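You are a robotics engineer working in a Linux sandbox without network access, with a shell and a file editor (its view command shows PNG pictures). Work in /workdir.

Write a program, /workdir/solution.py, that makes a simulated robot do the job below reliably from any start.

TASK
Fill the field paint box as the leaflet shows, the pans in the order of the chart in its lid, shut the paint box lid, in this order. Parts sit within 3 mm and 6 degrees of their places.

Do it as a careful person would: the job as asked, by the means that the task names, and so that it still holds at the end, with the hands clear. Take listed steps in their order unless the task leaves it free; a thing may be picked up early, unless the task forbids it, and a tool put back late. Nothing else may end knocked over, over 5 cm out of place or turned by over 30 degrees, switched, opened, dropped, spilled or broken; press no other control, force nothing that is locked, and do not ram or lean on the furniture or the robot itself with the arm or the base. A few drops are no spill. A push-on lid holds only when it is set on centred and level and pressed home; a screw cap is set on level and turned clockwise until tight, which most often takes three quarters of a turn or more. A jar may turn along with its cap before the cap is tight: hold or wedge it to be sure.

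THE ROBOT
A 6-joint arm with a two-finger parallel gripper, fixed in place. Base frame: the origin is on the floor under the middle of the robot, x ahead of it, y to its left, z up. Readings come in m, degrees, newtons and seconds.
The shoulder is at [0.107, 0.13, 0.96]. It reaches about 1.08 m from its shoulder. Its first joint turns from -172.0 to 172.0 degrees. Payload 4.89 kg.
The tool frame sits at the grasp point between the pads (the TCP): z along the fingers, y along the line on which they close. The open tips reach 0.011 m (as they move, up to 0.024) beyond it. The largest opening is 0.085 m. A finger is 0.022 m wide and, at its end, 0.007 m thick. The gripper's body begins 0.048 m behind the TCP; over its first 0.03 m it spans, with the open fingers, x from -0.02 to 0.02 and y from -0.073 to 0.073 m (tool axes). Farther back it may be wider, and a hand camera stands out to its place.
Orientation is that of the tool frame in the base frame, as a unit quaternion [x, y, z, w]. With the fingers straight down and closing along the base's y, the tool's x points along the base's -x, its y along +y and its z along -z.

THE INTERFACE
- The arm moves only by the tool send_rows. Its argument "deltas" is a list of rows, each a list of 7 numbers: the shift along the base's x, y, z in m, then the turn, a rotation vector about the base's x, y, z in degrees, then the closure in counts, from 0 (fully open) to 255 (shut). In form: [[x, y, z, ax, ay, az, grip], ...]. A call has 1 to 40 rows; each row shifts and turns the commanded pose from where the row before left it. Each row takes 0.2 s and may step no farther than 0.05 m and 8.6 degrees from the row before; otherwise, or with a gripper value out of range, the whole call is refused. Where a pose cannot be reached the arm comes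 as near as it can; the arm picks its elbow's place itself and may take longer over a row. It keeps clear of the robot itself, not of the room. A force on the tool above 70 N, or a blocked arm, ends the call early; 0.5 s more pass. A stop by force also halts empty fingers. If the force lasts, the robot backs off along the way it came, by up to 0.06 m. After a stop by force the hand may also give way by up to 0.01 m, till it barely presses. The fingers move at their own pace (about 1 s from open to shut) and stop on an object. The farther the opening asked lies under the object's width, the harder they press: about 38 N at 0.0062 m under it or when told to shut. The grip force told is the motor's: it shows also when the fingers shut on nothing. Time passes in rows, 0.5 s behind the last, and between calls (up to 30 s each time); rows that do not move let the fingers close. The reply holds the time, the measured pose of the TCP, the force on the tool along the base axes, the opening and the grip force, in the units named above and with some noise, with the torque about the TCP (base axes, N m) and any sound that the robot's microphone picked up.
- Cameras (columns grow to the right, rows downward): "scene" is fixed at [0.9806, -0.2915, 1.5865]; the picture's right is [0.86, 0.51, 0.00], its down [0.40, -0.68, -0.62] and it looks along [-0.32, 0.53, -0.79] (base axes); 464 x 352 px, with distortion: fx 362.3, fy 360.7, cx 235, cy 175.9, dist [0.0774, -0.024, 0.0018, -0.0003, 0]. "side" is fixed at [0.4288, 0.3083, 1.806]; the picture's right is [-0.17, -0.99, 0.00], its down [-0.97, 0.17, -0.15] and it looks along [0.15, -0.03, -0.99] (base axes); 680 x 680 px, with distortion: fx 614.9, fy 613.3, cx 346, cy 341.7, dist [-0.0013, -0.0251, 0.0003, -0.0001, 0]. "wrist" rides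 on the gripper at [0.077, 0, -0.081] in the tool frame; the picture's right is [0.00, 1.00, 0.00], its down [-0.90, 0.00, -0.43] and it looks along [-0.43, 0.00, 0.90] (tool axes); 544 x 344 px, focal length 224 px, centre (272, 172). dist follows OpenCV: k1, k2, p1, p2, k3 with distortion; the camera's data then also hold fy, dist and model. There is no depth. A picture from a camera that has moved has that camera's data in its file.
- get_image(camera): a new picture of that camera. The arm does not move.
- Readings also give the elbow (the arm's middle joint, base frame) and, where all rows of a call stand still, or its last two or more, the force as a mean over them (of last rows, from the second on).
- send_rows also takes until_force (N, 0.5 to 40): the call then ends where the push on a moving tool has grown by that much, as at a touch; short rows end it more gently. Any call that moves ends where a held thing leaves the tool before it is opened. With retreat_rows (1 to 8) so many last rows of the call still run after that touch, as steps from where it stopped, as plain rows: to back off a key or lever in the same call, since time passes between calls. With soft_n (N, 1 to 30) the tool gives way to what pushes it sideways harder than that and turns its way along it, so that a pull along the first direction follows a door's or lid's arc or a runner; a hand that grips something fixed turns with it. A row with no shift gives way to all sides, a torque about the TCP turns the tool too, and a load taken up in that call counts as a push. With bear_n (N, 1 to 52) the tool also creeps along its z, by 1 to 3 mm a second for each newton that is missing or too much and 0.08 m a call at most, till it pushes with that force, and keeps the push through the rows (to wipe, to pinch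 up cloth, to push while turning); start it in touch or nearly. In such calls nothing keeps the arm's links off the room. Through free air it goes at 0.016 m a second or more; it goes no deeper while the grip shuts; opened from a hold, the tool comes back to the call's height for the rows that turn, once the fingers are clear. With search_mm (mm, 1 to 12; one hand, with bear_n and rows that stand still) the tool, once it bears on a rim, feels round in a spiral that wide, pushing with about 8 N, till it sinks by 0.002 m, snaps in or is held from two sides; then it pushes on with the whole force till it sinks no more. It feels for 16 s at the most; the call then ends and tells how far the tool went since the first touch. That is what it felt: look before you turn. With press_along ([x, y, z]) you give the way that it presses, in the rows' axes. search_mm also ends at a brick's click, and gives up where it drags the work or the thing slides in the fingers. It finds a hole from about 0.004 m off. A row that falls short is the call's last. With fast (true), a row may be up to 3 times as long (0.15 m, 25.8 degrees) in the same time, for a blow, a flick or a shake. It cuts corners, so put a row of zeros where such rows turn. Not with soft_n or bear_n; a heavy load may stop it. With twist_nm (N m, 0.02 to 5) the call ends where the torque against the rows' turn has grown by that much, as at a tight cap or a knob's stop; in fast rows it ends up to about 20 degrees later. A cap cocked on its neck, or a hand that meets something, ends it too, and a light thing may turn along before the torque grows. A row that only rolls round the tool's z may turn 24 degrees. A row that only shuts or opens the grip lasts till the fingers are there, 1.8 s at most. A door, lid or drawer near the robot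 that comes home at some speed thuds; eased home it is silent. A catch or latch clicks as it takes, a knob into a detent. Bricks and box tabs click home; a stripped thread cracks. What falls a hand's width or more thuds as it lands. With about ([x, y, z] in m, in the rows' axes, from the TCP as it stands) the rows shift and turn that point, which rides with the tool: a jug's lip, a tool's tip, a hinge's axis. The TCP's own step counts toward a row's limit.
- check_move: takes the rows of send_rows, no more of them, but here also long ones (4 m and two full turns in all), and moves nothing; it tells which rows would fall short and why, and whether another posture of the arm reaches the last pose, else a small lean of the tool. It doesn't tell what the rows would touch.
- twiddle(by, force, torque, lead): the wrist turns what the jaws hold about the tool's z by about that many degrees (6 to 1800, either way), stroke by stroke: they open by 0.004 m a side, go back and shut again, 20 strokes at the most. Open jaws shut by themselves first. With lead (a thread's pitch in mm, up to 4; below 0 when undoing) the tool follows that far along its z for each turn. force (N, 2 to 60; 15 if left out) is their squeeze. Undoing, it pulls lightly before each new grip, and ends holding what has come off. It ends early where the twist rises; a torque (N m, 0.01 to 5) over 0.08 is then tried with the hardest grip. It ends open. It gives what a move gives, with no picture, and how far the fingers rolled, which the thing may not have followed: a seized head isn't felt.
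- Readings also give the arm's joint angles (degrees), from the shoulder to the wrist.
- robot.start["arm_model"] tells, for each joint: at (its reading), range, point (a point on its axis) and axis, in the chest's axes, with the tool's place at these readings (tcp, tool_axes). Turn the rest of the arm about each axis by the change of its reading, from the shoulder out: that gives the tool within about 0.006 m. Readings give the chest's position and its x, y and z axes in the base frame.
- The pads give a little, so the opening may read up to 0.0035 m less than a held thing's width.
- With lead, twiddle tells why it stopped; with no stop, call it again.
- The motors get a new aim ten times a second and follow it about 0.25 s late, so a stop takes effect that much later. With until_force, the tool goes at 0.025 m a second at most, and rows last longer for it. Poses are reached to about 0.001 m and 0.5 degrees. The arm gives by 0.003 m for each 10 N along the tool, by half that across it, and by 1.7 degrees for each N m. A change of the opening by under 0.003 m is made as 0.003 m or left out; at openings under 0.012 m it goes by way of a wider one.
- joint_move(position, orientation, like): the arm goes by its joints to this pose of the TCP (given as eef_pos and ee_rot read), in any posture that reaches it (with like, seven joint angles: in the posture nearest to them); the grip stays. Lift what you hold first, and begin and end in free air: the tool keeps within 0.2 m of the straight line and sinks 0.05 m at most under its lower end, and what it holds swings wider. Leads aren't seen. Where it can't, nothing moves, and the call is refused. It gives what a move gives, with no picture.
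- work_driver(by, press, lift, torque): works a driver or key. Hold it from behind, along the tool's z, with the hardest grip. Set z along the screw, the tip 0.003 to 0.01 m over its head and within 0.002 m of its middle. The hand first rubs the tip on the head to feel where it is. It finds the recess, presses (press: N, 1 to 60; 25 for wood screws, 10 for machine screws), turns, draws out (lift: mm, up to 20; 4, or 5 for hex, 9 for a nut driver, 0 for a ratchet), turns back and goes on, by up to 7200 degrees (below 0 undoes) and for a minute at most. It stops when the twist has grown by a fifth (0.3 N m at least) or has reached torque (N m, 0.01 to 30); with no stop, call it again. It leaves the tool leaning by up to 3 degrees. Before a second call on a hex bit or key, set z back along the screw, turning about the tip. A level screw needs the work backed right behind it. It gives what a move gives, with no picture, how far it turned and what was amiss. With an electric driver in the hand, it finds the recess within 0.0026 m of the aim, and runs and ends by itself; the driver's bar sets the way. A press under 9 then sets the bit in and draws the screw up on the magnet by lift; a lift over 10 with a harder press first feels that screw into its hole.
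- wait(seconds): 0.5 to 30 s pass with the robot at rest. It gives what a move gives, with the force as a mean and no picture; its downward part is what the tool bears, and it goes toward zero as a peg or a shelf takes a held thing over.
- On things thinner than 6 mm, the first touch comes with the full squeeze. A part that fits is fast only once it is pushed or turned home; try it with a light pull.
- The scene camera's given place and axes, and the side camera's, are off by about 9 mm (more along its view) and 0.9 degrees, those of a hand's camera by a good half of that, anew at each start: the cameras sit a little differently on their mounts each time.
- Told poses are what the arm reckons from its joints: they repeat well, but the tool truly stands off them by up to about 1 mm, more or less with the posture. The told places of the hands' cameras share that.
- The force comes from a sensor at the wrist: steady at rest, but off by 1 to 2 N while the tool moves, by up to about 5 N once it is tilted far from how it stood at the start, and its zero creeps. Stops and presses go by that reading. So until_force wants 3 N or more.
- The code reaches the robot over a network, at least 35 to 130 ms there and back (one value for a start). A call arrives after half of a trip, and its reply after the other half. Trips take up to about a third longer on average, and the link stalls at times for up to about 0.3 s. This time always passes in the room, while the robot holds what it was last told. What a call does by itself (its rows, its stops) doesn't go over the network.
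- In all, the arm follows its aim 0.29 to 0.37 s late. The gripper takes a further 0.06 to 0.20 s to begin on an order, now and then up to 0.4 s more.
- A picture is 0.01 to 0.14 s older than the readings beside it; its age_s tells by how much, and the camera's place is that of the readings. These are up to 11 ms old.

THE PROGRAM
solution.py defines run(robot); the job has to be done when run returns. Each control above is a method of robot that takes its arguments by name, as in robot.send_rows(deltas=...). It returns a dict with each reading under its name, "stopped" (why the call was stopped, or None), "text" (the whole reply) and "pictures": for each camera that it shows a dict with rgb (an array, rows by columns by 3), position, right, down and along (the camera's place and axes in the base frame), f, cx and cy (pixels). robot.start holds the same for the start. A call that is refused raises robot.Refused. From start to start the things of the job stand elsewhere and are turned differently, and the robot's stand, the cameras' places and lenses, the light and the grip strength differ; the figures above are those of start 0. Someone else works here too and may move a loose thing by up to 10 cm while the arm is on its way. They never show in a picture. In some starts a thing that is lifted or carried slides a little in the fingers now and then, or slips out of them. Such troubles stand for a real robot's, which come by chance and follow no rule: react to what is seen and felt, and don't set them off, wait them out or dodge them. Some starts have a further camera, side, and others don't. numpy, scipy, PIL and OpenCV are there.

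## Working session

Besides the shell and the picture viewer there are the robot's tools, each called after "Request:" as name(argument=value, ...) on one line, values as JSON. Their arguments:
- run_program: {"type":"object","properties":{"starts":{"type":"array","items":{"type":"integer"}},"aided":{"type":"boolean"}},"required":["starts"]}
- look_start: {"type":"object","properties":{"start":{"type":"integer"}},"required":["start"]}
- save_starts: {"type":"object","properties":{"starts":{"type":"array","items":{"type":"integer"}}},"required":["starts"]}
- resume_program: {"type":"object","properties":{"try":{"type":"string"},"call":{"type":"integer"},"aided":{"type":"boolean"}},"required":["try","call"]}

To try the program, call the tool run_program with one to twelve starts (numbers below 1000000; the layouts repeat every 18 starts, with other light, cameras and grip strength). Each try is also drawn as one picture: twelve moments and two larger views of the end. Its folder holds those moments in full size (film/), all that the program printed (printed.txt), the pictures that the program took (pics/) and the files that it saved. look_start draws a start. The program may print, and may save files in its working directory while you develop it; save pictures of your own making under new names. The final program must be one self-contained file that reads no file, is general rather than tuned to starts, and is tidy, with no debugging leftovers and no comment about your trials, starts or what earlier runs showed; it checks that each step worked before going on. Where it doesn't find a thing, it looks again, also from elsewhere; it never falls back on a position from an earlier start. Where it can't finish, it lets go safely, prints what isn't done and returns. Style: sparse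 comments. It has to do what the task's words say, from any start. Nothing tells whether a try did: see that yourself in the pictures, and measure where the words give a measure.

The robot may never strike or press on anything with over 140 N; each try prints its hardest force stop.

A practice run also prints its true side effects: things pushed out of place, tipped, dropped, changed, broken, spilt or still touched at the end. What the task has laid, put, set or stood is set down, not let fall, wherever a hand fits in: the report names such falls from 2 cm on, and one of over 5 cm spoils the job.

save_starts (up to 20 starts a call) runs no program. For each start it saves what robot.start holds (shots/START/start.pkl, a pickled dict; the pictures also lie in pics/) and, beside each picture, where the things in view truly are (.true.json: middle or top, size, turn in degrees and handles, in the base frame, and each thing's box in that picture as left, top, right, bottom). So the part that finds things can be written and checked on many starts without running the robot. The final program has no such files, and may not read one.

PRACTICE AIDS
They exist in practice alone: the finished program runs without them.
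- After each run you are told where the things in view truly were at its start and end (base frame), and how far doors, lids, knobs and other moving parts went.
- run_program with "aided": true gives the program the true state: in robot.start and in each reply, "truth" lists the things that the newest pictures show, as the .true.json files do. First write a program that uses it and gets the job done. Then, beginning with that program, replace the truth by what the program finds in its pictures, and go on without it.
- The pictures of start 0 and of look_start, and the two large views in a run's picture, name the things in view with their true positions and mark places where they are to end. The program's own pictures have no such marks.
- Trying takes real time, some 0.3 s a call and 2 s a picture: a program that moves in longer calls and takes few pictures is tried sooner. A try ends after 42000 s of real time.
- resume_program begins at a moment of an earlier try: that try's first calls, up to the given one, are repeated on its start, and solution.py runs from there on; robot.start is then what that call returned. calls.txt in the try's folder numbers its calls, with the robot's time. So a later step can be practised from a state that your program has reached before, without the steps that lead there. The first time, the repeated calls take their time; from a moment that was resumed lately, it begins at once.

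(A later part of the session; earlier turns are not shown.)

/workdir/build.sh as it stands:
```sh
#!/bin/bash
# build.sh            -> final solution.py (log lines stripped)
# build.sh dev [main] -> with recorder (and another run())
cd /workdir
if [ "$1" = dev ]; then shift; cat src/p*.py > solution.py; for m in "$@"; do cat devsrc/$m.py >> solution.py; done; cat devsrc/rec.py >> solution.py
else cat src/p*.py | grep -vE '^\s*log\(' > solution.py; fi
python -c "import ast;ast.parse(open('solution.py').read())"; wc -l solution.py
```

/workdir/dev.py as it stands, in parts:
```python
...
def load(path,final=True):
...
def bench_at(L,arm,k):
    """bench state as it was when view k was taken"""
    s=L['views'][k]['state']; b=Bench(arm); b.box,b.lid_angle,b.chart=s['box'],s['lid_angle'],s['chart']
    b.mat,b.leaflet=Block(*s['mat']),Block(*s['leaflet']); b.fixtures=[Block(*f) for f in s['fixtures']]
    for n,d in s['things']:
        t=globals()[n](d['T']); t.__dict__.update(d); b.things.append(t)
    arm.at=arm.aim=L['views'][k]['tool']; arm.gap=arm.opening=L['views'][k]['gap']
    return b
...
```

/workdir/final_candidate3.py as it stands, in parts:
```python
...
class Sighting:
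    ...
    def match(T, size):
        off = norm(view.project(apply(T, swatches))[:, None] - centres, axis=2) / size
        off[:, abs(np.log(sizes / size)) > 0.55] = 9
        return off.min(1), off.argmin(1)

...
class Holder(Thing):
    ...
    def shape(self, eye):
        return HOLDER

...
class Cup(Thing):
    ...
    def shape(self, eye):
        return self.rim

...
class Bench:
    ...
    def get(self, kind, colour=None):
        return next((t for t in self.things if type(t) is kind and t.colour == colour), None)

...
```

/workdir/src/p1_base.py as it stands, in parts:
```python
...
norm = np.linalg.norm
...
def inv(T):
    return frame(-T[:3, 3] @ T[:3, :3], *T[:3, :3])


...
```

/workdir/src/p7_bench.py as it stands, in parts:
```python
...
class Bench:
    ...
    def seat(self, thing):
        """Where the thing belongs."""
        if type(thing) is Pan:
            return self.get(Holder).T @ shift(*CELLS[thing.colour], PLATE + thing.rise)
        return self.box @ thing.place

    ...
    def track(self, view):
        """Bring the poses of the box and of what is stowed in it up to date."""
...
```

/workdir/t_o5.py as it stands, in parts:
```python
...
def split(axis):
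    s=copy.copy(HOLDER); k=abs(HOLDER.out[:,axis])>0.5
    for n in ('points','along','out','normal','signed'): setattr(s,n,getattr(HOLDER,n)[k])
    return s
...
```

```bash
cd /workdir; cat > t_o8.py <<'EOF'
from dev import *
import sys
for r in sys.argv[1:]:
  L,arm,V=load(r)
  ks=sorted({int(m[2]) for l in L['lines'] if (m:=re.match(r'c(\d+) v(\d+) track holder',l))})
  box=H=None; out=[]
  for k in ks:
    if k>176 or k<60: continue
    b=bench_at(L,arm,k); h=b.get(Holder); h.stowed=True
    if box is not None:
        old=b.box; b.box=box; h.T=H
    for t in b.things:
        if type(t) is Pan and t.in_box and t.colour is not None and not t.held and norm(t.at-b.seat(t)[:3,3])<5: t.stowed=True
    b.track(V[k]); box,H=b.box,h.T
    d=(inv(b.seat(h))@H)[:3,3]; out.append(f"{k}:{d[0]:.1f},{d[1]:.1f},{d[2]:.1f}")
  print(r,' '.join(out),flush=True)
EOF
(timeout 560 python t_o8.py 022_start30 021_start21 > /tmp/a.txt 2>&1 &); timeout 560 python t_o8.py 033_start1019 033_start1026; sleep 3; cat /tmp/a.txt
```

```text
033_start1019 60:-0.4,-0.1,-0.3 61:-0.4,-0.1,-0.4 66:-0.4,-0.1,-0.4 67:-0.5,-0.1,-0.4 72:-0.7,-0.2,-0.2 73:-0.7,-0.2,-0.3 78:-0.6,-0.3,-0.4 79:-0.5,-0.2,-0.6 84:-0.7,0.1,0.1 85:-0.6,0.2,-0.0 90:-0.4,0.2,0.0 91:-0.6,0.3,-0.2 106:-0.3,0.2,0.1 107:-0.2,0.8,-0.0 112:-0.1,0.7,0.1 113:-0.3,0.8,-0.2 118:-0.7,0.6,0.2 119:-0.6,0.7,-0.1 129:-0.6,0.7,-0.1 130:-0.6,0.7,-0.1 135:-0.6,0.7,-0.1 136:-0.4,0.2,-0.9 141:-0.2,0.9,-0.3 142:-0.2,0.8,-0.3 147:-0.9,1.0,-0.3 148:-0.8,0.9,-0.2 149:-0.7,1.0,-0.3 150:-0.6,1.0,-0.2 151:-1.0,1.0,-0.2 156:-0.3,1.0,-0.4 157:-0.2,1.2,-0.4 159:-0.4,0.8,-0.8 160:-0.4,0.8,-0.8 161:-0.9,0.1,-1.0 162:-1.1,0.2,-1.1 163:-1.1,0.2,-1.1 164:-0.9,0.3,-0.8 165:-0.9,0.3,-0.8 166:-0.1,0.4,-0.5 167:-0.1,0.4,-0.5 168:-0.9,0.8,-0.5 169:-0.9,0.8,-0.5 170:-0.9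,0.8,-0.5 171:-0.9,0.8,-0.5 176:-0.9,0.8,-0.5
033_start1026 68:-0.1,-0.3,-0.1 69:-0.2,-0.3,-0.2 74:-0.2,-0.3,-0.0 75:-0.1,-0.3,-0.1 85:-0.8,-0.5,0.4 86:-0.7,-0.4,0.1 96:0.1,-0.4,0.1 97:0.1,-0.2,-0.2 102:-0.6,-0.3,0.1 103:-0.5,-0.3,-0.1 108:-0.5,-0.3,-0.1 109:-0.5,-0.3,-0.1 114:0.1,-0.7,-0.6 115:-0.1,-0.7,-0.7 125:-0.0,-0.2,-0.3 126:-0.0,-0.2,-0.3 131:0.1,-0.4,0.2 132:-0.2,-0.5,0.3 139:-0.2,-0.5,0.2 140:-0.1,-0.7,0.4 141:0.0,-0.7,0.4 142:0.0,-0.4,0.1 143:-0.1,-0.6,0.1 144:-0.0,-0.6,0.2 145:-0.0,-0.6,0.3 146:0.1,-0.5,0.3 148:-0.0,-0.4,-0.3 149:-0.0,-0.7,-0.8
022_start30 61:0.4,0.2,-0.2 62:0.5,0.2,-0.4 67:0.4,0.1,-0.5 68:0.3,0.1,-0.5 78:0.2,0.5,0.1 79:0.3,0.5,-0.2 84:0.4,0.5,-0.1 85:0.3,0.6,-0.2 90:0.7,0.5,0.0 91:0.5,0.6,-0.1 101:0.7,0.4,0.0 102:0.8,0.6,-0.2 107:0.8,0.6,-0.2 108:-0.0,0.5,-0.1 113:-0.0,0.5,-0.1 114:-0.0,0.5,-0.1 119:-0.0,0.5,-0.1 120:0.0,0.3,-0.7 125:0.1,0.5,0.1 126:0.1,0.5,0.1 131:0.6,0.8,-0.3 132:0.6,0.8,-0.3 137:0.6,0.8,-0.3 138:0.4,1.0,-0.5 140:0.4,0.6,-0.7
021_start21 62:-0.6,-0.2,-0.4 63:-0.6,-0.1,-0.5 68:-0.7,0.1,0.0 69:-0.8,0.2,-0.2 74:-0.5,0.2,0.0 75:-0.6,0.2,-0.2 85:-0.3,0.1,0.1 86:-0.2,0.3,-0.1 91:-0.7,0.2,0.1 92:-0.8,0.2,0.0 97:-0.5,0.2,-0.0 98:-0.6,0.2,-0.1 103:-0.8,0.3,-0.1 104:-0.7,0.3,-0.3 109:-0.3,-0.0,-0.7 110:-0.3,-0.0,-0.7 115:-0.3,-0.0,-0.7 116:-0.2,0.4,-0.3 121:1.3,0.1,0.1 122:-0.8,0.3,-0.2
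```

```bash
cd /workdir; cat lastviews.py; timeout 200 python lastviews.py 031; python -c "
from PIL import Image; print(Image.open('/workdir/v/a.png').size)"
```

```text
import sys,glob,cv2,numpy as np
rows=[]
for d in sorted(glob.glob(f'runs/{sys.argv[1]}_start*')):
    fs=sorted(glob.glob(d+'/pics/*_wrist.png'),key=lambda f:int(f.split('/')[-1].split('_')[0]))
    ims=[cv2.imread(f) for f in fs[-3:-1]]; end=cv2.imread(sorted(glob.glob(d+'/film/*.png'))[-1])
    ims.append(cv2.resize(end,(int(end.shape[1]*344/end.shape[0]),344)))
    r=np.hstack(ims); cv2.putText(r,d.split('start')[1],(4,20),0,0.7,(0,255,255),2); rows.append(r)
w=max(r.shape[1] for r in rows)
cv2.imwrite('v/a.png',np.vstack([np.pad(r,((0,0),(0,w-r.shape[1]),(0,0))) for r in rows]))
(1638, 4128)
```

```bash
cd /workdir; cat > lastviews.py <<'EOF'
import sys,glob,cv2,numpy as np
rows=[]
for d in sorted(glob.glob(f'runs/{sys.argv[1]}_start*')):
    fs=sorted(glob.glob(d+'/pics/*_wrist.png'),key=lambda f:int(f.split('/')[-1].split('_')[0]))
    ims=[cv2.imread(fs[-2])]; end=cv2.imread(sorted(glob.glob(d+'/film/*.png'))[-1])
    ims.append(cv2.resize(end,(int(end.shape[1]*344/end.shape[0]),344)))
    r=np.hstack(ims); cv2.putText(r,d.split('start')[1],(4,30),0,1.0,(0,255,255),2); rows.append(cv2.resize(r,(640,210),interpolation=cv2.INTER_AREA))
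while len(rows)%3: rows.append(0*rows[0])
cv2.imwrite('v/a.png',np.vstack([np.hstack(rows[i:i+3]) for i in range(0,len(rows),3)]))
EOF
timeout 200 python lastviews.py 031
```

```text
(no output)
```

View /workdir/v/a.png

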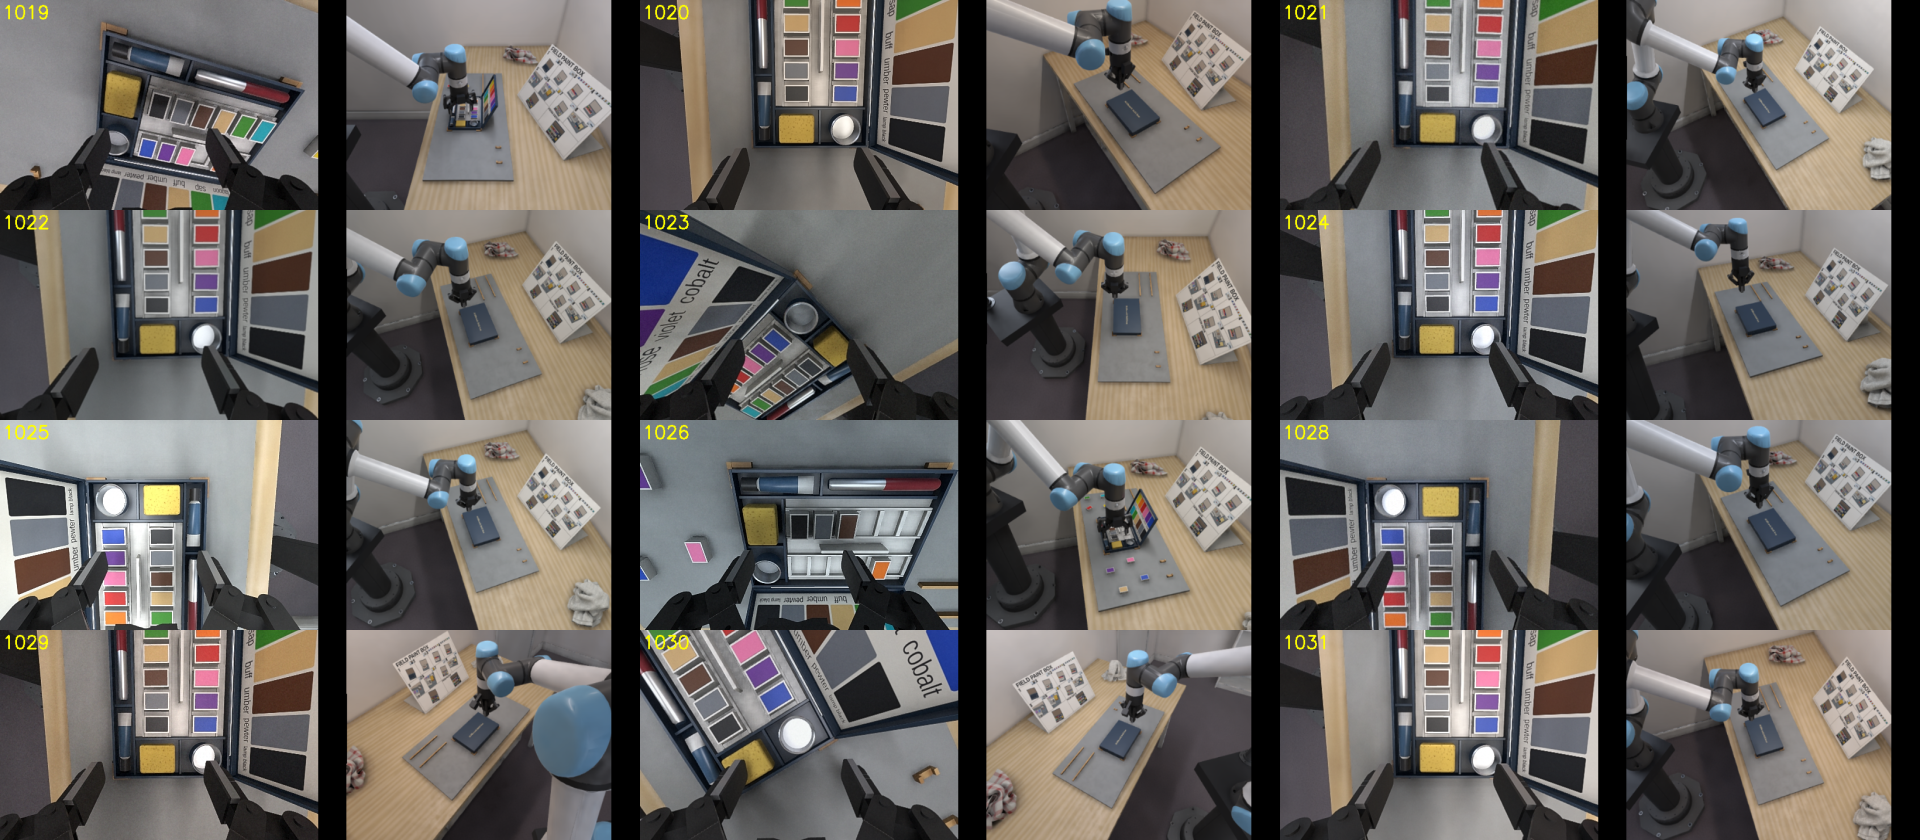

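```bash
cd /workdir; ./build.sh; awk 'length>120' solution.py | wc -l; grep -n "log(" solution.py | grep -v "np.log" | head; python -m pyflakes solution.py 2>/dev/null | head; sed -n '/def move_stowed/,/def look_at/p' solution.py; cp solution.py final_candidate4.py
```

```text
2338 solution.py
0
    def move_stowed(self, motion, kinds=KINDS):
        for thing in self.things:
            if thing.stowed and type(thing) in kinds:
                thing.T = motion @ thing.T

    def track(self, view):
        """Bring the poses of the box and of what is stowed in it up to date."""
        holder, camera = self.get(Holder), inv(view.pose)
        hiding = [b.grown(2.0 * (t is not holder)) for t in self.things if t.stowed or t.held for b in t.blocks()]
        for start in (self.box, np.eye(4)):
            items = [(view, BOX, moved(hiding, inv(start))), (view, LID, moved(hiding, inv(self.lid)))]
            x, found = align(lambda x: [camera @ start @ twist(x) @ T for T in (np.eye(4), lid_pose(self.lid_angle))],
                             items, TRACKING)
            if share(found, 40) > 0.5:
                self.move_stowed(start @ twist(x) @ inv(self.box))
                self.box = start @ twist(x)
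                break
        if holder and holder.stowed:
            self.track_holder(holder, view)

    def track_holder(self, holder, view):
        """The pans hide most of its cross edges; where few are left, two fits have to agree."""
        camera, seat, fits = inv(view.pose), self.seat(holder), []
        hiding = [b.grown(2.0) for t in self.things if t is not holder and (t.stowed or t.held) for b in t.blocks()]
        for start in (holder.T, seat):
            items = [(view, HOLDER.facing(way), moved(hiding + moved(BOX.blocks, self.box), inv(start)))
                     for way in (X, Y)]
            x, found = align(lambda x: [camera @ start @ twist(x)] * 2, items, TRACKING, (3, 2, 2))
            fits.append((min(f.sum() * (share([f]) > 0.45) for f in found), start @ twist(x)))
        support, T = max(fits, key=lambda fit: fit[0])
        agreed = support > 10 and norm((fits[0][1] - fits[1][1])[:2, 3]) < 0.5
        if support > 24 or (agreed and abs(T - seat)[:2, 3].max() < HOLDER_PLAY):
            self.move_stowed(T @ inv(holder.T), (Holder, Pan))

    def look_at(self, target, distance, wish):
```

Request:
run_program(starts=[1033,1034,1035,1036,1037,1038,1039,1040,1041,1042,1043,1044])

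```text
start 1033: the program ran to its end; ended at 1162 s after 588 calls; force stops 0; side effects: none; picture: runs/034_start1033/film.png
truly, at the start (base frame, m): pan holder middle [0.613, 0.514, 0.768], turned -45.0 degrees; paint pan middle [0.47, 0.499, 0.757], turned -86.0 degrees; paint pan middle [0.771, 0.01, 0.757], turned 138.0 degrees; paint pan middle [0.556, 0.349, 0.757], turned -81.0 degrees; paint pan middle [0.636, 0.168, 0.757], turned -175.0 degrees; paint pan middle [0.855, -0.066, 0.754], turned -103.0 degrees; paint pan middle [0.402, 0.4, 0.757], turned -127.0 degrees; paint pan middle [0.823, 0.085, 0.757], turned -124.0 degrees; paint pan middle [0.465, 0.358, 0.757], turned -45.0 degrees; paint pan middle [0.756, 0.119, 0.757], turned 15.0 degrees; paint pan middle [0.521, 0.281, 0.757], turned -31.0 degrees; paint pan middle [0.46, 0.6, 0.746], turned -161.0 degrees; paint pan middle [1.02, 0.1, 0.755], turned 83.0 degrees; travel brush middle [0.967, 0.203, 0.762], turned -45.0 degrees; gouache tube middle [0.908, 0.162, 0.757], turned -34.0 degrees; small sponge middle [0.853, 0.019, 0.759], turned 141.0 degrees
truly, at the end (base frame, m): pan holder middle [0.687, 0.289, 0.764], turned -45.0 degrees; paint pan middle [0.662, 0.356, 0.764], turned -45.0 degrees; paint pan middle [0.681, 0.337, 0.764], turned 135.0 degrees; paint pan middle [0.7, 0.319, 0.764], turned -45.0 degrees; paint pan middle [0.718, 0.3, 0.764], turned 136.0 degrees; paint pan middle [0.736, 0.282, 0.764], turned -45.0 degrees; paint pan middle [0.755, 0.263, 0.764], turned 135.0 degrees; paint pan middle [0.62, 0.314, 0.764], turned -45.0 degrees; paint pan middle [0.639, 0.296, 0.764], turned -45.0 degrees; paint pan middle [0.658, 0.277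, 0.764], turned 135.0 degrees; paint pan middle [0.676, 0.258, 0.764], turned -45.0 degrees; paint pan middle [0.694, 0.24, 0.764], turned 135.0 degrees; paint pan middle [0.713, 0.221, 0.764], turned -45.0 degrees; travel brush middle [0.619, 0.251, 0.761], turned -45.0 degrees; gouache tube middle [0.696, 0.177, 0.761], turned -45.0 degrees; small sponge middle [0.741, 0.192, 0.763], turned 135.0 degrees
The box is filled and shut.

start 1034: the program ran to its end; ended at 1311 s after 600 calls; force stops 0; side effects: none; picture: runs/034_start1034/film.png
truly, at the start (base frame, m): pan holder middle [0.507, 0.691, 0.768], turned -45.0 degrees; paint pan middle [0.362, 0.645, 0.757], turned -109.0 degrees; paint pan middle [0.718, 0.221, 0.757], turned -4.0 degrees; paint pan middle [0.733, 0.591, 0.753], turned 135.0 degrees; paint pan middle [0.54, 0.334, 0.757], turned -42.0 degrees; paint pan middle [0.932, 0.4, 0.75], turned 51.0 degrees; paint pan middle [0.333, 0.579, 0.757], turned 131.0 degrees; paint pan middle [0.774, 0.286, 0.757], turned 0.0 degrees; paint pan middle [0.217, 0.657, 0.746], turned 18.0 degrees; paint pan middle [0.692, 0.313, 0.757], turned -133.0 degrees; paint pan middle [0.437, 0.529, 0.757], turned -165.0 degrees; paint pan middle [0.29, 0.675, 0.746], turned 130.0 degrees; paint pan middle [0.916, 0.271, 0.753], turned 65.0 degrees; travel brush middle [0.861, 0.38, 0.762], turned -45.0 degrees; gouache tube middle [0.765, 0.356, 0.757], turned -45.0 degrees; small sponge middle [0.825, 0.189, 0.758], turned 76.0 degrees
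truly, at the end (base frame, m): pan holder middle [0.58, 0.466, 0.764], turned -45.0 degrees; paint pan middle [0.556, 0.533, 0.764], turned -45.0 degrees; paint pan middle [0.573, 0.515, 0.764], turned 135.0 degrees; paint pan middle [0.593, 0.497, 0.764], turned 135.0 degrees; paint pan middle [0.611, 0.478, 0.764], turned -45.0 degrees; paint pan middle [0.629, 0.46, 0.764], turned 136.0 degrees; paint pan middle [0.648, 0.441, 0.764], turned 135.0 degrees; paint pan middle [0.513, 0.491, 0.764], turned 135.0 degrees; paint pan middle [0.532, 0.473, 0.764], turned -46.0 degrees; paint pan middle [0.55, 0.454, 0.764], turned -45.0 degrees; paint pan middle [0.568, 0.436, 0.764], turned 135.0 degrees; paint pan middle [0.587, 0.417, 0.764], turned 136.0 degrees; paint pan middle [0.605, 0.399, 0.764], turned -45.0 degrees; travel brush middle [0.516, 0.428, 0.761], turned -45.0 degrees; gouache tube middle [0.591, 0.354, 0.761], turned -45.0 degrees; small sponge middle [0.635, 0.37, 0.763], turned 135.0 degrees
The box is filled and shut.

start 1035: the program ran to its end; ended at 1027 s after 512 calls; force stops 0; side effects: none; picture: runs/034_start1035/film.png
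truly, at the start (base frame, m): pan holder middle [0.542, 0.514, 0.768], turned -45.0 degrees; paint pan middle [0.382, 0.499, 0.757], turned 169.0 degrees; paint pan middle [0.75, 0.047, 0.757], turned -132.0 degrees; paint pan middle [0.628, 0.1, 0.757], turned -33.0 degrees; paint pan middle [0.682, 0.124, 0.757], turned 95.0 degrees; paint pan middle [0.815, 0.011, 0.757], turned -118.0 degrees; paint pan middle [0.393, 0.382, 0.757], turned -179.0 degrees; paint pan middle [0.767, 0.124, 0.757], turned 79.0 degrees; paint pan middle [0.32, 0.452, 0.753], turned 94.0 degrees; paint pan middle [0.865, 0.314, 0.754], turned -9.0 degrees; paint pan middle [0.479, 0.242, 0.757], turned 124.0 degrees; paint pan middle [0.438, 0.464, 0.757], turned -112.0 degrees; paint pan middle [0.855, 0.03, 0.757], turned 146.0 degrees; travel brush middle [0.896, 0.203, 0.762], turned -45.0 degrees; gouache tube middle [0.838, 0.127, 0.757], turned 126.0 degrees; small sponge middle [0.909, 0.095, 0.759], turned -31.0 degrees
truly, at the end (base frame, m): pan holder middle [0.616, 0.288, 0.764], turned -45.0 degrees; paint pan middle [0.591, 0.355, 0.764], turned 135.0 degrees; paint pan middle [0.61, 0.336, 0.764], turned -45.0 degrees; paint pan middle [0.628, 0.318, 0.764], turned -45.0 degrees; paint pan middle [0.647, 0.3, 0.764], turned 135.0 degrees; paint pan middle [0.665, 0.281, 0.764], turned -45.0 degrees; paint pan middle [0.684, 0.263, 0.764], turned 134.0 degrees; paint pan middle [0.549, 0.312, 0.764], turned 135.0 degrees; paint pan middle [0.567, 0.294, 0.764], turned 135.0 degrees; paint pan middle [0.586, 0.275, 0.764], turned 135.0 degrees; paint pan middle [0.604, 0.257, 0.764], turned 135.0 degrees; paint pan middle [0.623, 0.239, 0.764], turned 135.0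 degrees; paint pan middle [0.642, 0.221, 0.764], turned 135.0 degrees; travel brush middle [0.552, 0.251, 0.761], turned -46.0 degrees; gouache tube middle [0.626, 0.177, 0.761], turned -46.0 degrees; small sponge middle [0.671, 0.192, 0.763], turned -46.0 degrees
The box is filled and shut.

start 1036: the program ran to its end; ended at 1080 s after 516 calls; force stops 0; side effects: none; picture: runs/034_start1036/film.png
truly, at the start (base frame, m): pan holder middle [0.472, 0.655, 0.768], turned -45.0 degrees; paint pan middle [0.342, 0.588, 0.757], turned 116.0 degrees; paint pan middle [0.728, 0.217, 0.757], turned -99.0 degrees; paint pan middle [0.406, 0.474, 0.757], turned -124.0 degrees; paint pan middle [0.675, 0.541, 0.757], turned -131.0 degrees; paint pan middle [0.796, 0.043, 0.746], turned -64.0 degrees; paint pan middle [0.245, 0.591, 0.753], turned -112.0 degrees; paint pan middle [0.78, 0.319, 0.757], turned -118.0 degrees; paint pan middle [0.29, 0.528, 0.757], turned -159.0 degrees; paint pan middle [0.702, 0.491, 0.757], turned -97.0 degrees; paint pan middle [0.453, 0.349, 0.757], turned 19.0 degrees; paint pan middle [0.362, 0.632, 0.757], turned -53.0 degrees; paint pan middle [0.842, 0.205, 0.755], turned -159.0 degrees; travel brush middle [0.825, 0.344, 0.762], turned -45.0 degrees; gouache tube middle [0.611, 0.186, 0.757], turned -130.0 degrees; small sponge middle [0.871, 0.262, 0.759], turned 53.0 degrees
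truly, at the end (base frame, m): pan holder middle [0.545, 0.43, 0.764], turned -45.0 degrees; paint pan middle [0.52, 0.496, 0.764], turned 136.0 degrees; paint pan middle [0.538, 0.478, 0.764], turned -45.0 degrees; paint pan middle [0.557, 0.46, 0.764], turned -44.0 degrees; paint pan middle [0.575, 0.442, 0.764], turned -45.0 degrees; paint pan middle [0.593, 0.423, 0.764], turned -44.0 degrees; paint pan middle [0.612, 0.404, 0.764], turned 135.0 degrees; paint pan middle [0.478, 0.454, 0.764], turned -45.0 degrees; paint pan middle [0.496, 0.436, 0.764], turned -45.0 degrees; paint pan middle [0.515, 0.417, 0.764], turned -45.0 degrees; paint pan middle [0.533, 0.399, 0.764], turned -44.0 degrees; paint pan middle [0.552, 0.38, 0.764], turned -45.0 degrees; paint pan middle [0.57, 0.362, 0.764], turned 135.0 degrees; travel brush middle [0.481, 0.392, 0.761], turned -45.0 degrees; gouache tube middle [0.554, 0.318, 0.761], turned -45.0 degrees; small sponge middle [0.599, 0.333, 0.763], turned -45.0 degrees
The box is filled and shut.

start 1037: the program ran to its end; ended at 1359 s after 632 calls; force stops 0; side effects: none; picture: runs/034_start1037/film.png
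truly, at the start (base frame, m): pan holder middle [0.747, 0.48, 0.768], turned -90.0 degrees; paint pan middle [0.718, 0.607, 0.75], turned -106.0 degrees; paint pan middle [0.499, -0.012, 0.757], turned -62.0 degrees; paint pan middle [0.742, 0.121, 0.757], turned 18.0 degrees; paint pan middle [0.514, 0.11, 0.757], turned -136.0 degrees; paint pan middle [0.559, -0.108, 0.752], turned -168.0 degrees; paint pan middle [0.617, 0.63, 0.746], turned -2.0 degrees; paint pan middle [0.618, 0.024, 0.757], turned 5.0 degrees; paint pan middle [0.512, 0.476, 0.757], turned -172.0 degrees; paint pan middle [0.798, 0.27, 0.757], turned 10.0 degrees; paint pan middle [0.515, 0.355, 0.757], turned 50.0 degrees; paint pan middle [0.609, 0.572, 0.757], turned 138.0 degrees; paint pan middle [0.847, -0.046, 0.75], turned 176.0 degrees; travel brush middle [0.777, 0.01, 0.762], turned -90.0 degrees; gouache tube middle [0.653, 0.015, 0.757], turned -90.0 degrees; small sponge middle [0.73, -0.073, 0.759], turned 88.0 degrees
truly, at the end (base frame, m): pan holder middle [0.64, 0.268, 0.764], turned -90.0 degrees; paint pan middle [0.67, 0.334, 0.764], turned -90.0 degrees; paint pan middle [0.67, 0.307, 0.764], turned 90.0 degrees; paint pan middle [0.67, 0.281, 0.764], turned 90.0 degrees; paint pan middle [0.671, 0.255, 0.764], turned -90.0 degrees; paint pan middle [0.67, 0.229, 0.764], turned -89.0 degrees; paint pan middle [0.67, 0.203, 0.764], turned -90.0 degrees; paint pan middle [0.61, 0.333, 0.764], turned 90.0 degrees; paint pan middle [0.61, 0.307, 0.764], turned -90.0 degrees; paint pan middle [0.611, 0.281, 0.764], turned 90.0 degrees; paint pan middle [0.61, 0.255, 0.764], turned 90.0 degrees; paint pan middle [0.61, 0.228, 0.764], turned 90.0 degrees; paint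 pan middle [0.611, 0.202, 0.764], turned -90.0 degrees; travel brush middle [0.568, 0.289, 0.761], turned -91.0 degrees; gouache tube middle [0.568, 0.183, 0.761], turned -90.0 degrees; small sponge middle [0.61, 0.162, 0.763], turned 90.0 degrees
The box is filled and shut.

start 1038: the program ran to its end; ended at 1191 s after 566 calls; force stops 0; side effects: none; picture: runs/034_start1038/film.png
truly, at the start (base frame, m): pan holder middle [0.507, 0.62, 0.768], turned -45.0 degrees; paint pan middle [0.334, 0.575, 0.757], turned -34.0 degrees; paint pan middle [0.832, 0.294, 0.757], turned 51.0 degrees; paint pan middle [0.45, 0.472, 0.757], turned -45.0 degrees; paint pan middle [0.744, 0.472, 0.757], turned -103.0 degrees; paint pan middle [0.971, 0.29, 0.746], turned -135.0 degrees; paint pan middle [0.302, 0.51, 0.757], turned 172.0 degrees; paint pan middle [0.919, 0.346, 0.746], turned 53.0 degrees; paint pan middle [0.359, 0.465, 0.757], turned -45.0 degrees; paint pan middle [0.553, 0.243, 0.757], turned 133.0 degrees; paint pan middle [0.651, 0.575, 0.757], turned -133.0 degrees; paint pan middle [0.375, 0.721, 0.746], turned -169.0 degrees; paint pan middle [0.823, 0.115, 0.755], turned -93.0 degrees; travel brush middle [0.861, 0.309, 0.762], turned -45.0 degrees; gouache tube middle [0.801, 0.223, 0.757], turned -61.0 degrees; small sponge middle [0.902, 0.196, 0.759], turned -125.0 degrees
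truly, at the end (base frame, m): pan holder middle [0.58, 0.395, 0.764], turned -45.0 degrees; paint pan middle [0.555, 0.462, 0.764], turned -45.0 degrees; paint pan middle [0.574, 0.443, 0.764], turned 135.0 degrees; paint pan middle [0.592, 0.425, 0.764], turned -45.0 degrees; paint pan middle [0.61, 0.407, 0.764], turned -45.0 degrees; paint pan middle [0.629, 0.388, 0.764], turned -45.0 degrees; paint pan middle [0.647, 0.37, 0.764], turned 135.0 degrees; paint pan middle [0.513, 0.42, 0.764], turned 135.0 degrees; paint pan middle [0.532, 0.401, 0.764], turned -45.0 degrees; paint pan middle [0.55, 0.383, 0.764], turned 135.0 degrees; paint pan middle [0.568, 0.364, 0.764], turned 134.0 degrees; paint pan middle [0.586, 0.346, 0.764], turned 135.0 degrees; paint pan middle [0.605, 0.328, 0.764], turned -44.0 degrees; travel brush middle [0.516, 0.357, 0.761], turned -45.0 degrees; gouache tube middle [0.59, 0.283, 0.761], turned -45.0 degrees; small sponge middle [0.635, 0.298, 0.763], turned 135.0 degrees
The box is filled and shut.

start 1039: the program ran to its end; ended at 1610 s after 803 calls; force stops 0; side effects: none; picture: runs/034_start1039/film.png
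truly, at the start (base frame, m): pan holder middle [0.542, 0.514, 0.768], turned -45.0 degrees; paint pan middle [0.42, 0.57, 0.75], turned -68.0 degrees; paint pan middle [0.771, 0.079, 0.757], turned -104.0 degrees; paint pan middle [0.479, 0.354, 0.757], turned 109.0 degrees; paint pan middle [0.582, 0.141, 0.757], turned -28.0 degrees; paint pan middle [0.817, -0.121, 0.746], turned -175.0 degrees; paint pan middle [0.255, 0.489, 0.746], turned -148.0 degrees; paint pan middle [0.902, 0.26, 0.757], turned 83.0 degrees; paint pan middle [0.392, 0.34, 0.757], turned 103.0 degrees; paint pan middle [0.845, 0.279, 0.757], turned 121.0 degrees; paint pan middle [0.43, 0.291, 0.757], turned 66.0 degrees; paint pan middle [0.302, 0.515, 0.746], turned 86.0 degrees; paint pan middle [0.779, 0.003, 0.757], turned -65.0 degrees; travel brush middle [0.896, 0.203, 0.762], turned -45.0 degrees; gouache tube middle [0.826, 0.149, 0.757], turned 84.0 degrees; small sponge middle [0.856, -0.042, 0.748], turned -9.0 degrees
truly, at the end (base frame, m): pan holder middle [0.616, 0.289, 0.764], turned -45.0 degrees; paint pan middle [0.591, 0.357, 0.764], turned -45.0 degrees; paint pan middle [0.61, 0.338, 0.764], turned -45.0 degrees; paint pan middle [0.628, 0.319, 0.764], turned 135.0 degrees; paint pan middle [0.647, 0.301, 0.764], turned -45.0 degrees; paint pan middle [0.665, 0.282, 0.764], turned 135.0 degrees; paint pan middle [0.684, 0.264, 0.764], turned 135.0 degrees; paint pan middle [0.549, 0.315, 0.764], turned 135.0 degrees; paint pan middle [0.567, 0.295, 0.764], turned 135.0 degrees; paint pan middle [0.585, 0.277, 0.764], turned 135.0 degrees; paint pan middle [0.604, 0.258, 0.764], turned 134.0 degrees; paint pan middle [0.623, 0.24, 0.764], turned -45.0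 degrees; paint pan middle [0.658, 0.18, 0.778], turned -46.0 degrees; travel brush middle [0.551, 0.253, 0.761], turned -46.0 degrees; gouache tube middle [0.625, 0.175, 0.761], turned -47.0 degrees; small sponge middle [0.67, 0.192, 0.763], turned -45.0 degrees
The paint pan 8 is not stowed: the fingers met something
The paint pan 11 is not stowed: the fingers met something
The paint pan 12 is not stowed: it was not found
Not done: paint pan 8, paint pan 11, paint pan 12, centring the paint pan, centring the paint pan, centring the paint pan, centring the paint pan, centring the paint pan, centring the paint pan, shutting the lid.

start 1040: the program ran to its end; ended at 1227 s after 598 calls; force stops 0; side effects: none; picture: runs/034_start1040/film.png
truly, at the start (base frame, m): pan holder middle [0.578, 0.549, 0.768], turned -45.0 degrees; paint pan middle [0.454, 0.536, 0.757], turned -110.0 degrees; paint pan middle [0.874, 0.238, 0.757], turned -38.0 degrees; paint pan middle [0.69, 0.506, 0.757], turned 56.0 degrees; paint pan middle [0.7, 0.115, 0.757], turned -2.0 degrees; paint pan middle [1.05, 0.177, 0.746], turned -45.0 degrees; paint pan middle [0.336, 0.507, 0.746], turned 133.0 degrees; paint pan middle [0.804, 0.118, 0.757], turned -45.0 degrees; paint pan middle [0.472, 0.382, 0.757], turned 43.0 degrees; paint pan middle [0.856, 0.358, 0.757], turned 100.0 degrees; paint pan middle [0.518, 0.279, 0.757], turned -5.0 degrees; paint pan middle [0.382, 0.572, 0.746], turned -102.0 degrees; paint pan middle [1.017, 0.253, 0.746], turned 113.0 degrees; travel brush middle [0.931, 0.238, 0.762], turned -45.0 degrees; gouache tube middle [0.822, 0.187, 0.757], turned 85.0 degrees; small sponge middle [0.894, 0.014, 0.748], turned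 153.0 degrees
truly, at the end (base frame, m): pan holder middle [0.651, 0.324, 0.764], turned -45.0 degrees; paint pan middle [0.626, 0.391, 0.764], turned -45.0 degrees; paint pan middle [0.645, 0.372, 0.764], turned -46.0 degrees; paint pan middle [0.663, 0.354, 0.764], turned 135.0 degrees; paint pan middle [0.681, 0.336, 0.764], turned -45.0 degrees; paint pan middle [0.7, 0.318, 0.764], turned -45.0 degrees; paint pan middle [0.719, 0.299, 0.764], turned 135.0 degrees; paint pan middle [0.584, 0.349, 0.764], turned 135.0 degrees; paint pan middle [0.602, 0.33, 0.764], turned 135.0 degrees; paint pan middle [0.621, 0.312, 0.764], turned 135.0 degrees; paint pan middle [0.639, 0.294, 0.764], turned -45.0 degrees; paint pan middle [0.658, 0.275, 0.764], turned 136.0 degrees; paint pan middle [0.677, 0.257, 0.764], turned 135.0 degrees; travel brush middle [0.587, 0.287, 0.761], turned -45.0 degrees; gouache tube middle [0.662, 0.212, 0.761], turned -46.0 degrees; small sponge middle [0.705, 0.228, 0.763], turned 135.0 degrees
The box is filled and shut.

start 1041: the program ran to its end; ended at 1107 s after 552 calls; force stops 0; side effects: none; picture: runs/034_start1041/film.png
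truly, at the start (base frame, m): pan holder middle [0.401, 0.585, 0.768], turned -45.0 degrees; paint pan middle [0.286, 0.462, 0.757], turned 102.0 degrees; paint pan middle [0.547, 0.058, 0.753], turned 135.0 degrees; paint pan middle [0.375, 0.286, 0.757], turned 141.0 degrees; paint pan middle [0.671, 0.295, 0.757], turned -19.0 degrees; paint pan middle [0.704, 0.017, 0.746], turned -176.0 degrees; paint pan middle [0.174, 0.501, 0.757], turned -128.0 degrees; paint pan middle [0.708, 0.264, 0.757], turned -48.0 degrees; paint pan middle [0.252, 0.429, 0.757], turned -45.0 degrees; paint pan middle [0.697, 0.454, 0.746], turned -159.0 degrees; paint pan middle [0.547, 0.571, 0.751], turned 27.0 degrees; paint pan middle [0.224, 0.555, 0.757], turned 28.0 degrees; paint pan middle [0.611, 0.021, 0.757], turned 97.0 degrees; travel brush middle [0.754, 0.274, 0.762], turned -45.0 degrees; gouache tube middle [0.658, 0.249, 0.757], turned -45.0 degrees; small sponge middle [0.708, 0.144, 0.759], turned 69.0 degrees
truly, at the end (base frame, m): pan holder middle [0.475, 0.36, 0.764], turned -45.0 degrees; paint pan middle [0.45, 0.428, 0.764], turned -45.0 degrees; paint pan middle [0.469, 0.409, 0.764], turned -45.0 degrees; paint pan middle [0.487, 0.39, 0.764], turned 135.0 degrees; paint pan middle [0.506, 0.372, 0.764], turned -45.0 degrees; paint pan middle [0.523, 0.354, 0.764], turned 135.0 degrees; paint pan middle [0.542, 0.335, 0.764], turned 135.0 degrees; paint pan middle [0.407, 0.385, 0.764], turned -45.0 degrees; paint pan middle [0.426, 0.367, 0.764], turned -45.0 degrees; paint pan middle [0.445, 0.348, 0.764], turned -46.0 degrees; paint pan middle [0.463, 0.33, 0.764], turned -46.0 degrees; paint pan middle [0.481, 0.311, 0.764], turned -45.0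 degrees; paint pan middle [0.499, 0.293, 0.764], turned 135.0 degrees; travel brush middle [0.409, 0.32, 0.761], turned -45.0 degrees; gouache tube middle [0.485, 0.248, 0.761], turned -45.0 degrees; small sponge middle [0.529, 0.262, 0.763], turned -45.0 degrees
The box is filled and shut.

start 1042: the program ran to its end; ended at 1182 s after 587 calls; force stops 0; side effects: none; picture: runs/034_start1042/film.png
truly, at the start (base frame, m): pan holder middle [0.507, 0.62, 0.768], turned -45.0 degrees; paint pan middle [0.357, 0.669, 0.746], turned 42.0 degrees; paint pan middle [0.684, 0.139, 0.757], turned -45.0 degrees; paint pan middle [0.444, 0.444, 0.757], turned -157.0 degrees; paint pan middle [0.775, 0.386, 0.757], turned -33.0 degrees; paint pan middle [0.858, 0.169, 0.757], turned 22.0 degrees; paint pan middle [0.292, 0.534, 0.757], turned 54.0 degrees; paint pan middle [0.621, 0.118, 0.752], turned -38.0 degrees; paint pan middle [0.359, 0.465, 0.757], turned -45.0 degrees; paint pan middle [0.639, 0.197, 0.757], turned -135.0 degrees; paint pan middle [0.611, 0.567, 0.757], turned -110.0 degrees; paint pan middle [0.366, 0.523, 0.757], turned -89.0 degrees; paint pan middle [0.849, 0.069, 0.746], turned 167.0 degrees; travel brush middle [0.861, 0.309, 0.762], turned -45.0 degrees; gouache tube middle [0.729, 0.226, 0.757], turned 20.0 degrees; small sponge middle [0.943, 0.309, 0.757], turned -95.0 degrees
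truly, at the end (base frame, m): pan holder middle [0.58, 0.395, 0.764], turned -45.0 degrees; paint pan middle [0.555, 0.462, 0.764], turned 135.0 degrees; paint pan middle [0.574, 0.443, 0.764], turned -45.0 degrees; paint pan middle [0.592, 0.425, 0.764], turned -45.0 degrees; paint pan middle [0.629, 0.388, 0.764], turned -45.0 degrees; paint pan middle [0.648, 0.369, 0.764], turned -45.0 degrees; paint pan middle [0.513, 0.42, 0.764], turned -45.0 degrees; paint pan middle [0.532, 0.401, 0.764], turned -45.0 degrees; paint pan middle [0.55, 0.382, 0.764], turned -45.0 degrees; paint pan middle [0.569, 0.364, 0.764], turned -45.0 degrees; paint pan middle [0.587, 0.346, 0.764], turned 135.0 degrees; paint pan middle [0.606, 0.327, 0.764], turned 135.0 degrees; travel brush middle [0.514, 0.356, 0.761], turned -45.0 degrees; gouache tube middle [0.591, 0.282, 0.761], turned -45.0 degrees; small sponge middle [0.635, 0.299, 0.763], turned -46.0 degrees; water cup middle [0.678, 0.34, 0.764], turned -77.0 degrees
The box is filled and shut.

start 1043: the program ran to its end; ended at 1423 s after 643 calls; force stops 0; side effects: none; picture: runs/034_start1043/film.png
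truly, at the start (base frame, m): pan holder middle [0.542, 0.655, 0.768], turned -45.0 degrees; paint pan middle [0.407, 0.684, 0.753], turned 75.0 degrees; paint pan middle [0.729, 0.146, 0.757], turned -128.0 degrees; paint pan middle [0.496, 0.483, 0.757], turned -3.0 degrees; paint pan middle [0.736, 0.298, 0.757], turned -157.0 degrees; paint pan middle [0.989, 0.31, 0.757], turned -12.0 degrees; paint pan middle [0.27, 0.607, 0.746], turned -145.0 degrees; paint pan middle [0.872, 0.319, 0.757], turned -37.0 degrees; paint pan middle [0.424, 0.501, 0.757], turned 50.0 degrees; paint pan middle [0.835, 0.466, 0.757], turned 178.0 degrees; paint pan middle [0.755, 0.549, 0.757], turned 165.0 degrees; paint pan middle [0.45, 0.625, 0.757], turned -103.0 degrees; paint pan middle [0.842, 0.07, 0.746], turned 113.0 degrees; travel brush middle [0.896, 0.344, 0.762], turned -45.0 degrees; gouache tube middle [0.8, 0.275, 0.757], turned -157.0 degrees; small sponge middle [0.921, 0.204, 0.756], turned -169.0 degrees
truly, at the end (base frame, m): pan holder middle [0.617, 0.43, 0.764], turned -45.0 degrees; paint pan middle [0.592, 0.497, 0.764], turned 135.0 degrees; paint pan middle [0.61, 0.479, 0.764], turned -45.0 degrees; paint pan middle [0.629, 0.461, 0.764], turned -46.0 degrees; paint pan middle [0.647, 0.442, 0.764], turned -45.0 degrees; paint pan middle [0.665, 0.423, 0.764], turned -45.0 degrees; paint pan middle [0.55, 0.455, 0.764], turned 135.0 degrees; paint pan middle [0.567, 0.437, 0.764], turned 136.0 degrees; paint pan middle [0.586, 0.419, 0.764], turned -45.0 degrees; paint pan middle [0.604, 0.4, 0.764], turned 135.0 degrees; paint pan middle [0.623, 0.381, 0.764], turned 134.0 degrees; paint pan middle [0.642, 0.363, 0.764], turned 135.0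 degrees; travel brush middle [0.551, 0.393, 0.761], turned -45.0 degrees; gouache tube middle [0.627, 0.318, 0.761], turned -45.0 degrees; small sponge middle [0.67, 0.334, 0.763], turned 135.0 degrees; water cup middle [0.713, 0.376, 0.764], turned -77.0 degrees
The box is filled and shut.

start 1044: the program ran to its end; ended at 1120 s after 553 calls; force stops 0; side effects: none; picture: runs/034_start1044/film.png
truly, at the start (base frame, m): pan holder middle [0.578, 0.479, 0.768], turned -45.0 degrees; paint pan middle [0.435, 0.383, 0.757], turned 130.0 degrees; paint pan middle [0.726, -0.029, 0.757], turned -24.0 degrees; paint pan middle [0.486, 0.233, 0.757], turned -62.0 degrees; paint pan middle [0.574, 0.16, 0.757], turned -75.0 degrees; paint pan middle [0.799, -0.086, 0.757], turned 61.0 degrees; paint pan middle [0.356, 0.385, 0.757], turned -9.0 degrees; paint pan middle [0.989, 0.202, 0.746], turned -135.0 degrees; paint pan middle [0.427, 0.297, 0.757], turned 72.0 degrees; paint pan middle [0.945, 0.269, 0.746], turned -46.0 degrees; paint pan middle [0.712, 0.416, 0.757], turned -56.0 degrees; paint pan middle [0.485, 0.619, 0.746], turned 37.0 degrees; paint pan middle [0.803, -0.018, 0.757], turned -157.0 degrees; travel brush middle [0.931, 0.168, 0.762], turned -45.0 degrees; gouache tube middle [0.863, 0.123, 0.757], turned -96.0 degrees; small sponge middle [1.002, 0.061, 0.755], turned 62.0 degrees
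truly, at the end (base frame, m): pan holder middle [0.652, 0.253, 0.764], turned -45.0 degrees; paint pan middle [0.627, 0.321, 0.764], turned 135.0 degrees; paint pan middle [0.646, 0.302, 0.764], turned 136.0 degrees; paint pan middle [0.664, 0.284, 0.764], turned -44.0 degrees; paint pan middle [0.683, 0.265, 0.764], turned -44.0 degrees; paint pan middle [0.701, 0.246, 0.764], turned 135.0 degrees; paint pan middle [0.719, 0.228, 0.764], turned -45.0 degrees; paint pan middle [0.585, 0.279, 0.764], turned -45.0 degrees; paint pan middle [0.604, 0.26, 0.764], turned 135.0 degrees; paint pan middle [0.621, 0.241, 0.764], turned -45.0 degrees; paint pan middle [0.658, 0.204, 0.764], turned -44.0 degrees; paint pan middle [0.677, 0.185, 0.764], turned 135.0 degrees; travel brush middle [0.586, 0.215, 0.761], turned -44.0 degrees; gouache tube middle [0.661, 0.141, 0.761], turned -44.0 degrees; small sponge middle [0.706, 0.156, 0.763], turned -45.0 degrees; water cup middle [0.748, 0.199, 0.764], turned -77.0 degrees
The box is filled and shut.
```

```bash
cd /workdir; cat offs.py; python offs.py <<'EOF'
1033 -45 687 289 619 251 696 177 741 192
1034 -45 580 466 516 428 591 354 635 370
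1035 -45 616 288 552 251 626 177 671 192
1036 -45 545 430 481 392 554 318 599 333
1037 -90 640 268 568 289 568 183 610 162
1038 -45 580 395 516 357 590 283 635 298
1039 -45 616 289 551 253 625 175 670 192
1040 -45 651 324 587 287 662 212 705 228
1041 -45 475 360 409 320 485 248 529 262
1042 -45 580 395 514 356 591 282 635 299 678 340
1043 -45 617 430 551 393 627 318 670 334 713 376
1044 -45 652 253 586 215 661 141 706 156 748 199
EOF
python - <<'EOF'
import glob,json,os,numpy as np
c,s=np.cos(np.radians(-45)),np.sin(np.radians(-45)); R=np.array([[c,-s],[s,c]]); o=np.array([542,514])+R@[235.4,-119.9]
out=[]
for f in sorted(glob.glob('/workdir/runs/034_start1039/pics/*_wrist.json'),key=lambda f:int(os.path.basename(f).split('_')[0])):
    n=int(os.path.basename(f).split('_')[0]); j=json.load(open(f))
    if n<380: continue
    p=1000*np.array(j['position']); a=np.array(j['along']); t=p+a*(765-p[2])/a[2]
    w=R.T@(t[:2]-o); out.append(f"{n}:({w[0]:.0f},{w[1]:.0f},{p[2]-751:.0f})")
print(' '.join(out))
EOF
```

```text
"""stdin: start yaw  holder_x holder_y  brush_x brush_y  tube_x tube_y  sponge_x sponge_y [cup_x cup_y]  (mm, end); offsets relative to the holder's seat"""
import sys,numpy as np
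S=dict(brush=(-44,-60.2),tube=(62.5,-60.2),sponge=(83.1,-17.8),cup=(83.1,42.4))
for l in sys.stdin:
    n,a,*v=l.split(); a=np.radians(float(a)); R=np.array([[np.cos(a),np.sin(a)],[-np.sin(a),np.cos(a)]]); v=np.array(v,float).reshape(-1,2)
    print(n,*[f"{k} {(e:=R@(p-v[0])+(-23.3,12.3)-S[k]).round(1)} |{np.linalg.norm(e):.1f}|" for k,p in zip(S,v[1:])])
1033 brush [-0.5 -2.5] |2.5| tube [-0.2 -0.3] |0.4| sponge [ 0.4 -0.3] |0.5|
1034 brush [2.3 0.4] |2.3| tube [1.2 1.1] |1.6| sponge [0.4 1.1] |1.2|
1035 brush [1.6 1.1] |1.9| tube [-0.2  1.1] |1.1| sponge [0.4 1.1] |1.2|
1036 brush [2.3 0.4] |2.3| tube [-0.2 -0.3] |0.4| sponge [ 0.4 -0.3] |0.5|
1037 brush [-0.3  0.5] |0.6| tube [-0.8  0.5] |0.9| sponge [-0.4  0.1] |0.4|
1038 brush [2.3 0.4] |2.3| tube [0.5 0.4] |0.6| sponge [1.1 0.4] |1.2|
1039 brush [0.2 1.1] |1.1| tube [ 1.2 -1.7] |2.1| sponge [ 0.4 -0.3] |0.5|
1040 brush [1.6 1.1] |1.9| tube [1.2 1.1] |1.6| sponge [-0.3  0.4] |0.5|
1041 brush [ 2.3 -2.5] |3.4| tube [0.5 0.4] |0.6| sponge [ 1.1 -1. ] |1.5|
1042 brush [ 1.6 -1.7] |2.4| tube [1.9 0.4] |1.9| sponge [0.4 1.1] |1.2| cup [1.8 0.3] |1.8|
1043 brush [ 0.2 -0.3] |0.4| tube [0.5 0.4] |0.6| sponge [-1.  -0.3] |1.1| cup [-0.3 -0.4] |0.5|
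1044 brush [ 0.9 -1. ] |1.4| tube [-0.2 -0.3] |0.4| sponge [ 0.4 -0.3] |0.5| cup [-0.3 -0.4] |0.5|
382:(9,-18,136) 389:(2,-18,151) 393:(-402,-39,128) 395:(-394,-51,128) 398:(-395,-60,143) 402:(-382,-75,102) 405:(-2,-18,136) 413:(5,-18,151) 416:(291,-79,138) 418:(299,-79,138) 421:(281,-69,143) 425:(267,-64,113) 428:(22,-17,134) 437:(30,-18,150) 440:(-199,21,141) 442:(-193,26,141) 445:(-211,20,146) 449:(-224,13,116) 453:(65,43,137) 460:(71,43,150) 463:(373,-53,130) 465:(382,-61,129) 468:(368,-61,142) 473:(351,-73,100) 477:(62,-17,133) 484:(70,-17,146) 487:(231,151,142) 489:(241,148,142) 492:(253,151,139) 496:(265,150,114) 500:(-26,-60,138) 511:(-44,-54,154) 531:(-43,-64,155) 533:(227,58,140) 535:(223,69,140) 538:(228,58,137) 542:(238,46,108) 546:(58,-60,138) 556:(63,-64,156) 574:(63,-65,155) 593:(64,-65,156) 613:(64,-65,156) 635:(63,-65,155) 637:(-44,-19,175) 639:(55,-20,176) 641:(-64,-23,148) 643:(25,-26,146) 645:(53,-25,142) 648:(-66,-24,142) 650:(-61,-19,142) 653:(-45,-17,145) 659:(-61,-12,145) 661:(-57,-18,145) 664:(-47,-17,140) 670:(-62,-13,147) 672:(-57,-17,146) 676:(-47,-18,140) 682:(-61,-12,146) 684:(-56,-18,146) 687:(-46,-17,143) 696:(-62,-12,144) 698:(-57,-18,144) 701:(-47,-18,141) 708:(17,-13,145) 711:(22,-17,146) 714:(1,-16,143) 721:(17,-22,144) 723:(22,-17,144) 726:(3,-17,140) 732:(17,-22,146) 734:(22,-16,146) 737:(1,-16,143) 743:(17,-22,145) 746:(23,-17,145) 749:(4,-17,138) 755:(17,-21,146) 757:(22,-17,145) 760:(2,-17,142) 766:(43,-21,146) 768:(47,-16,146) 771:(27,-16,140) 775:(16,-16,118) 778:(47,-26,144) 790:(83,-34,172) 793:(162,-63,169) 795:(156,-47,169) 797:(47,-17,225) 799:(117,-17,225) 801:(-23,-15,226) 804:(-86,160,156) 806:(-8,145,127) 808:(77,161,156) 811:(-3,-87,255) 813:(-203,-38,255) 815:(-344,-58,256) 817:(-314,152,255) 821:(-73,202,256) 823:(68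,203,255) 826:(309,152,255) 828:(338,-57,255) 830:(198,-37,255) 832:(-3,8,177) 834:(-174,-112,177) 836:(-408,-115,177) 838:(-407,65,176) 840:(-386,235,177) 842:(-205,226,177) 844:(-195,66,177) 846:(188,67,177) 848:(-116,-16,155) 850:(-107,-16,155) 852:(194,217,177) 854:(367,220,128) 856:(395,54,178) 858:(393,-124,178) 860:(164,-124,177) 862:(-5,-156,177)
```

```bash
cd /workdir; python - <<'EOF'
import cv2,numpy as np
ims=[]
for n in (637,639,641,643,645,648,653,771,775,778,790,793):
    im=cv2.imread(f'runs/034_start1039/pics/{n:03d}_wrist.png'); cv2.putText(im,str(n),(4,24),0,0.8,(0,255,255),2); ims.append(im)
cv2.imwrite('v/a.png',np.vstack([np.hstack(ims[i:i+3]) for i in range(0,12,3)]))
EOF
```

```text
(no output)
```

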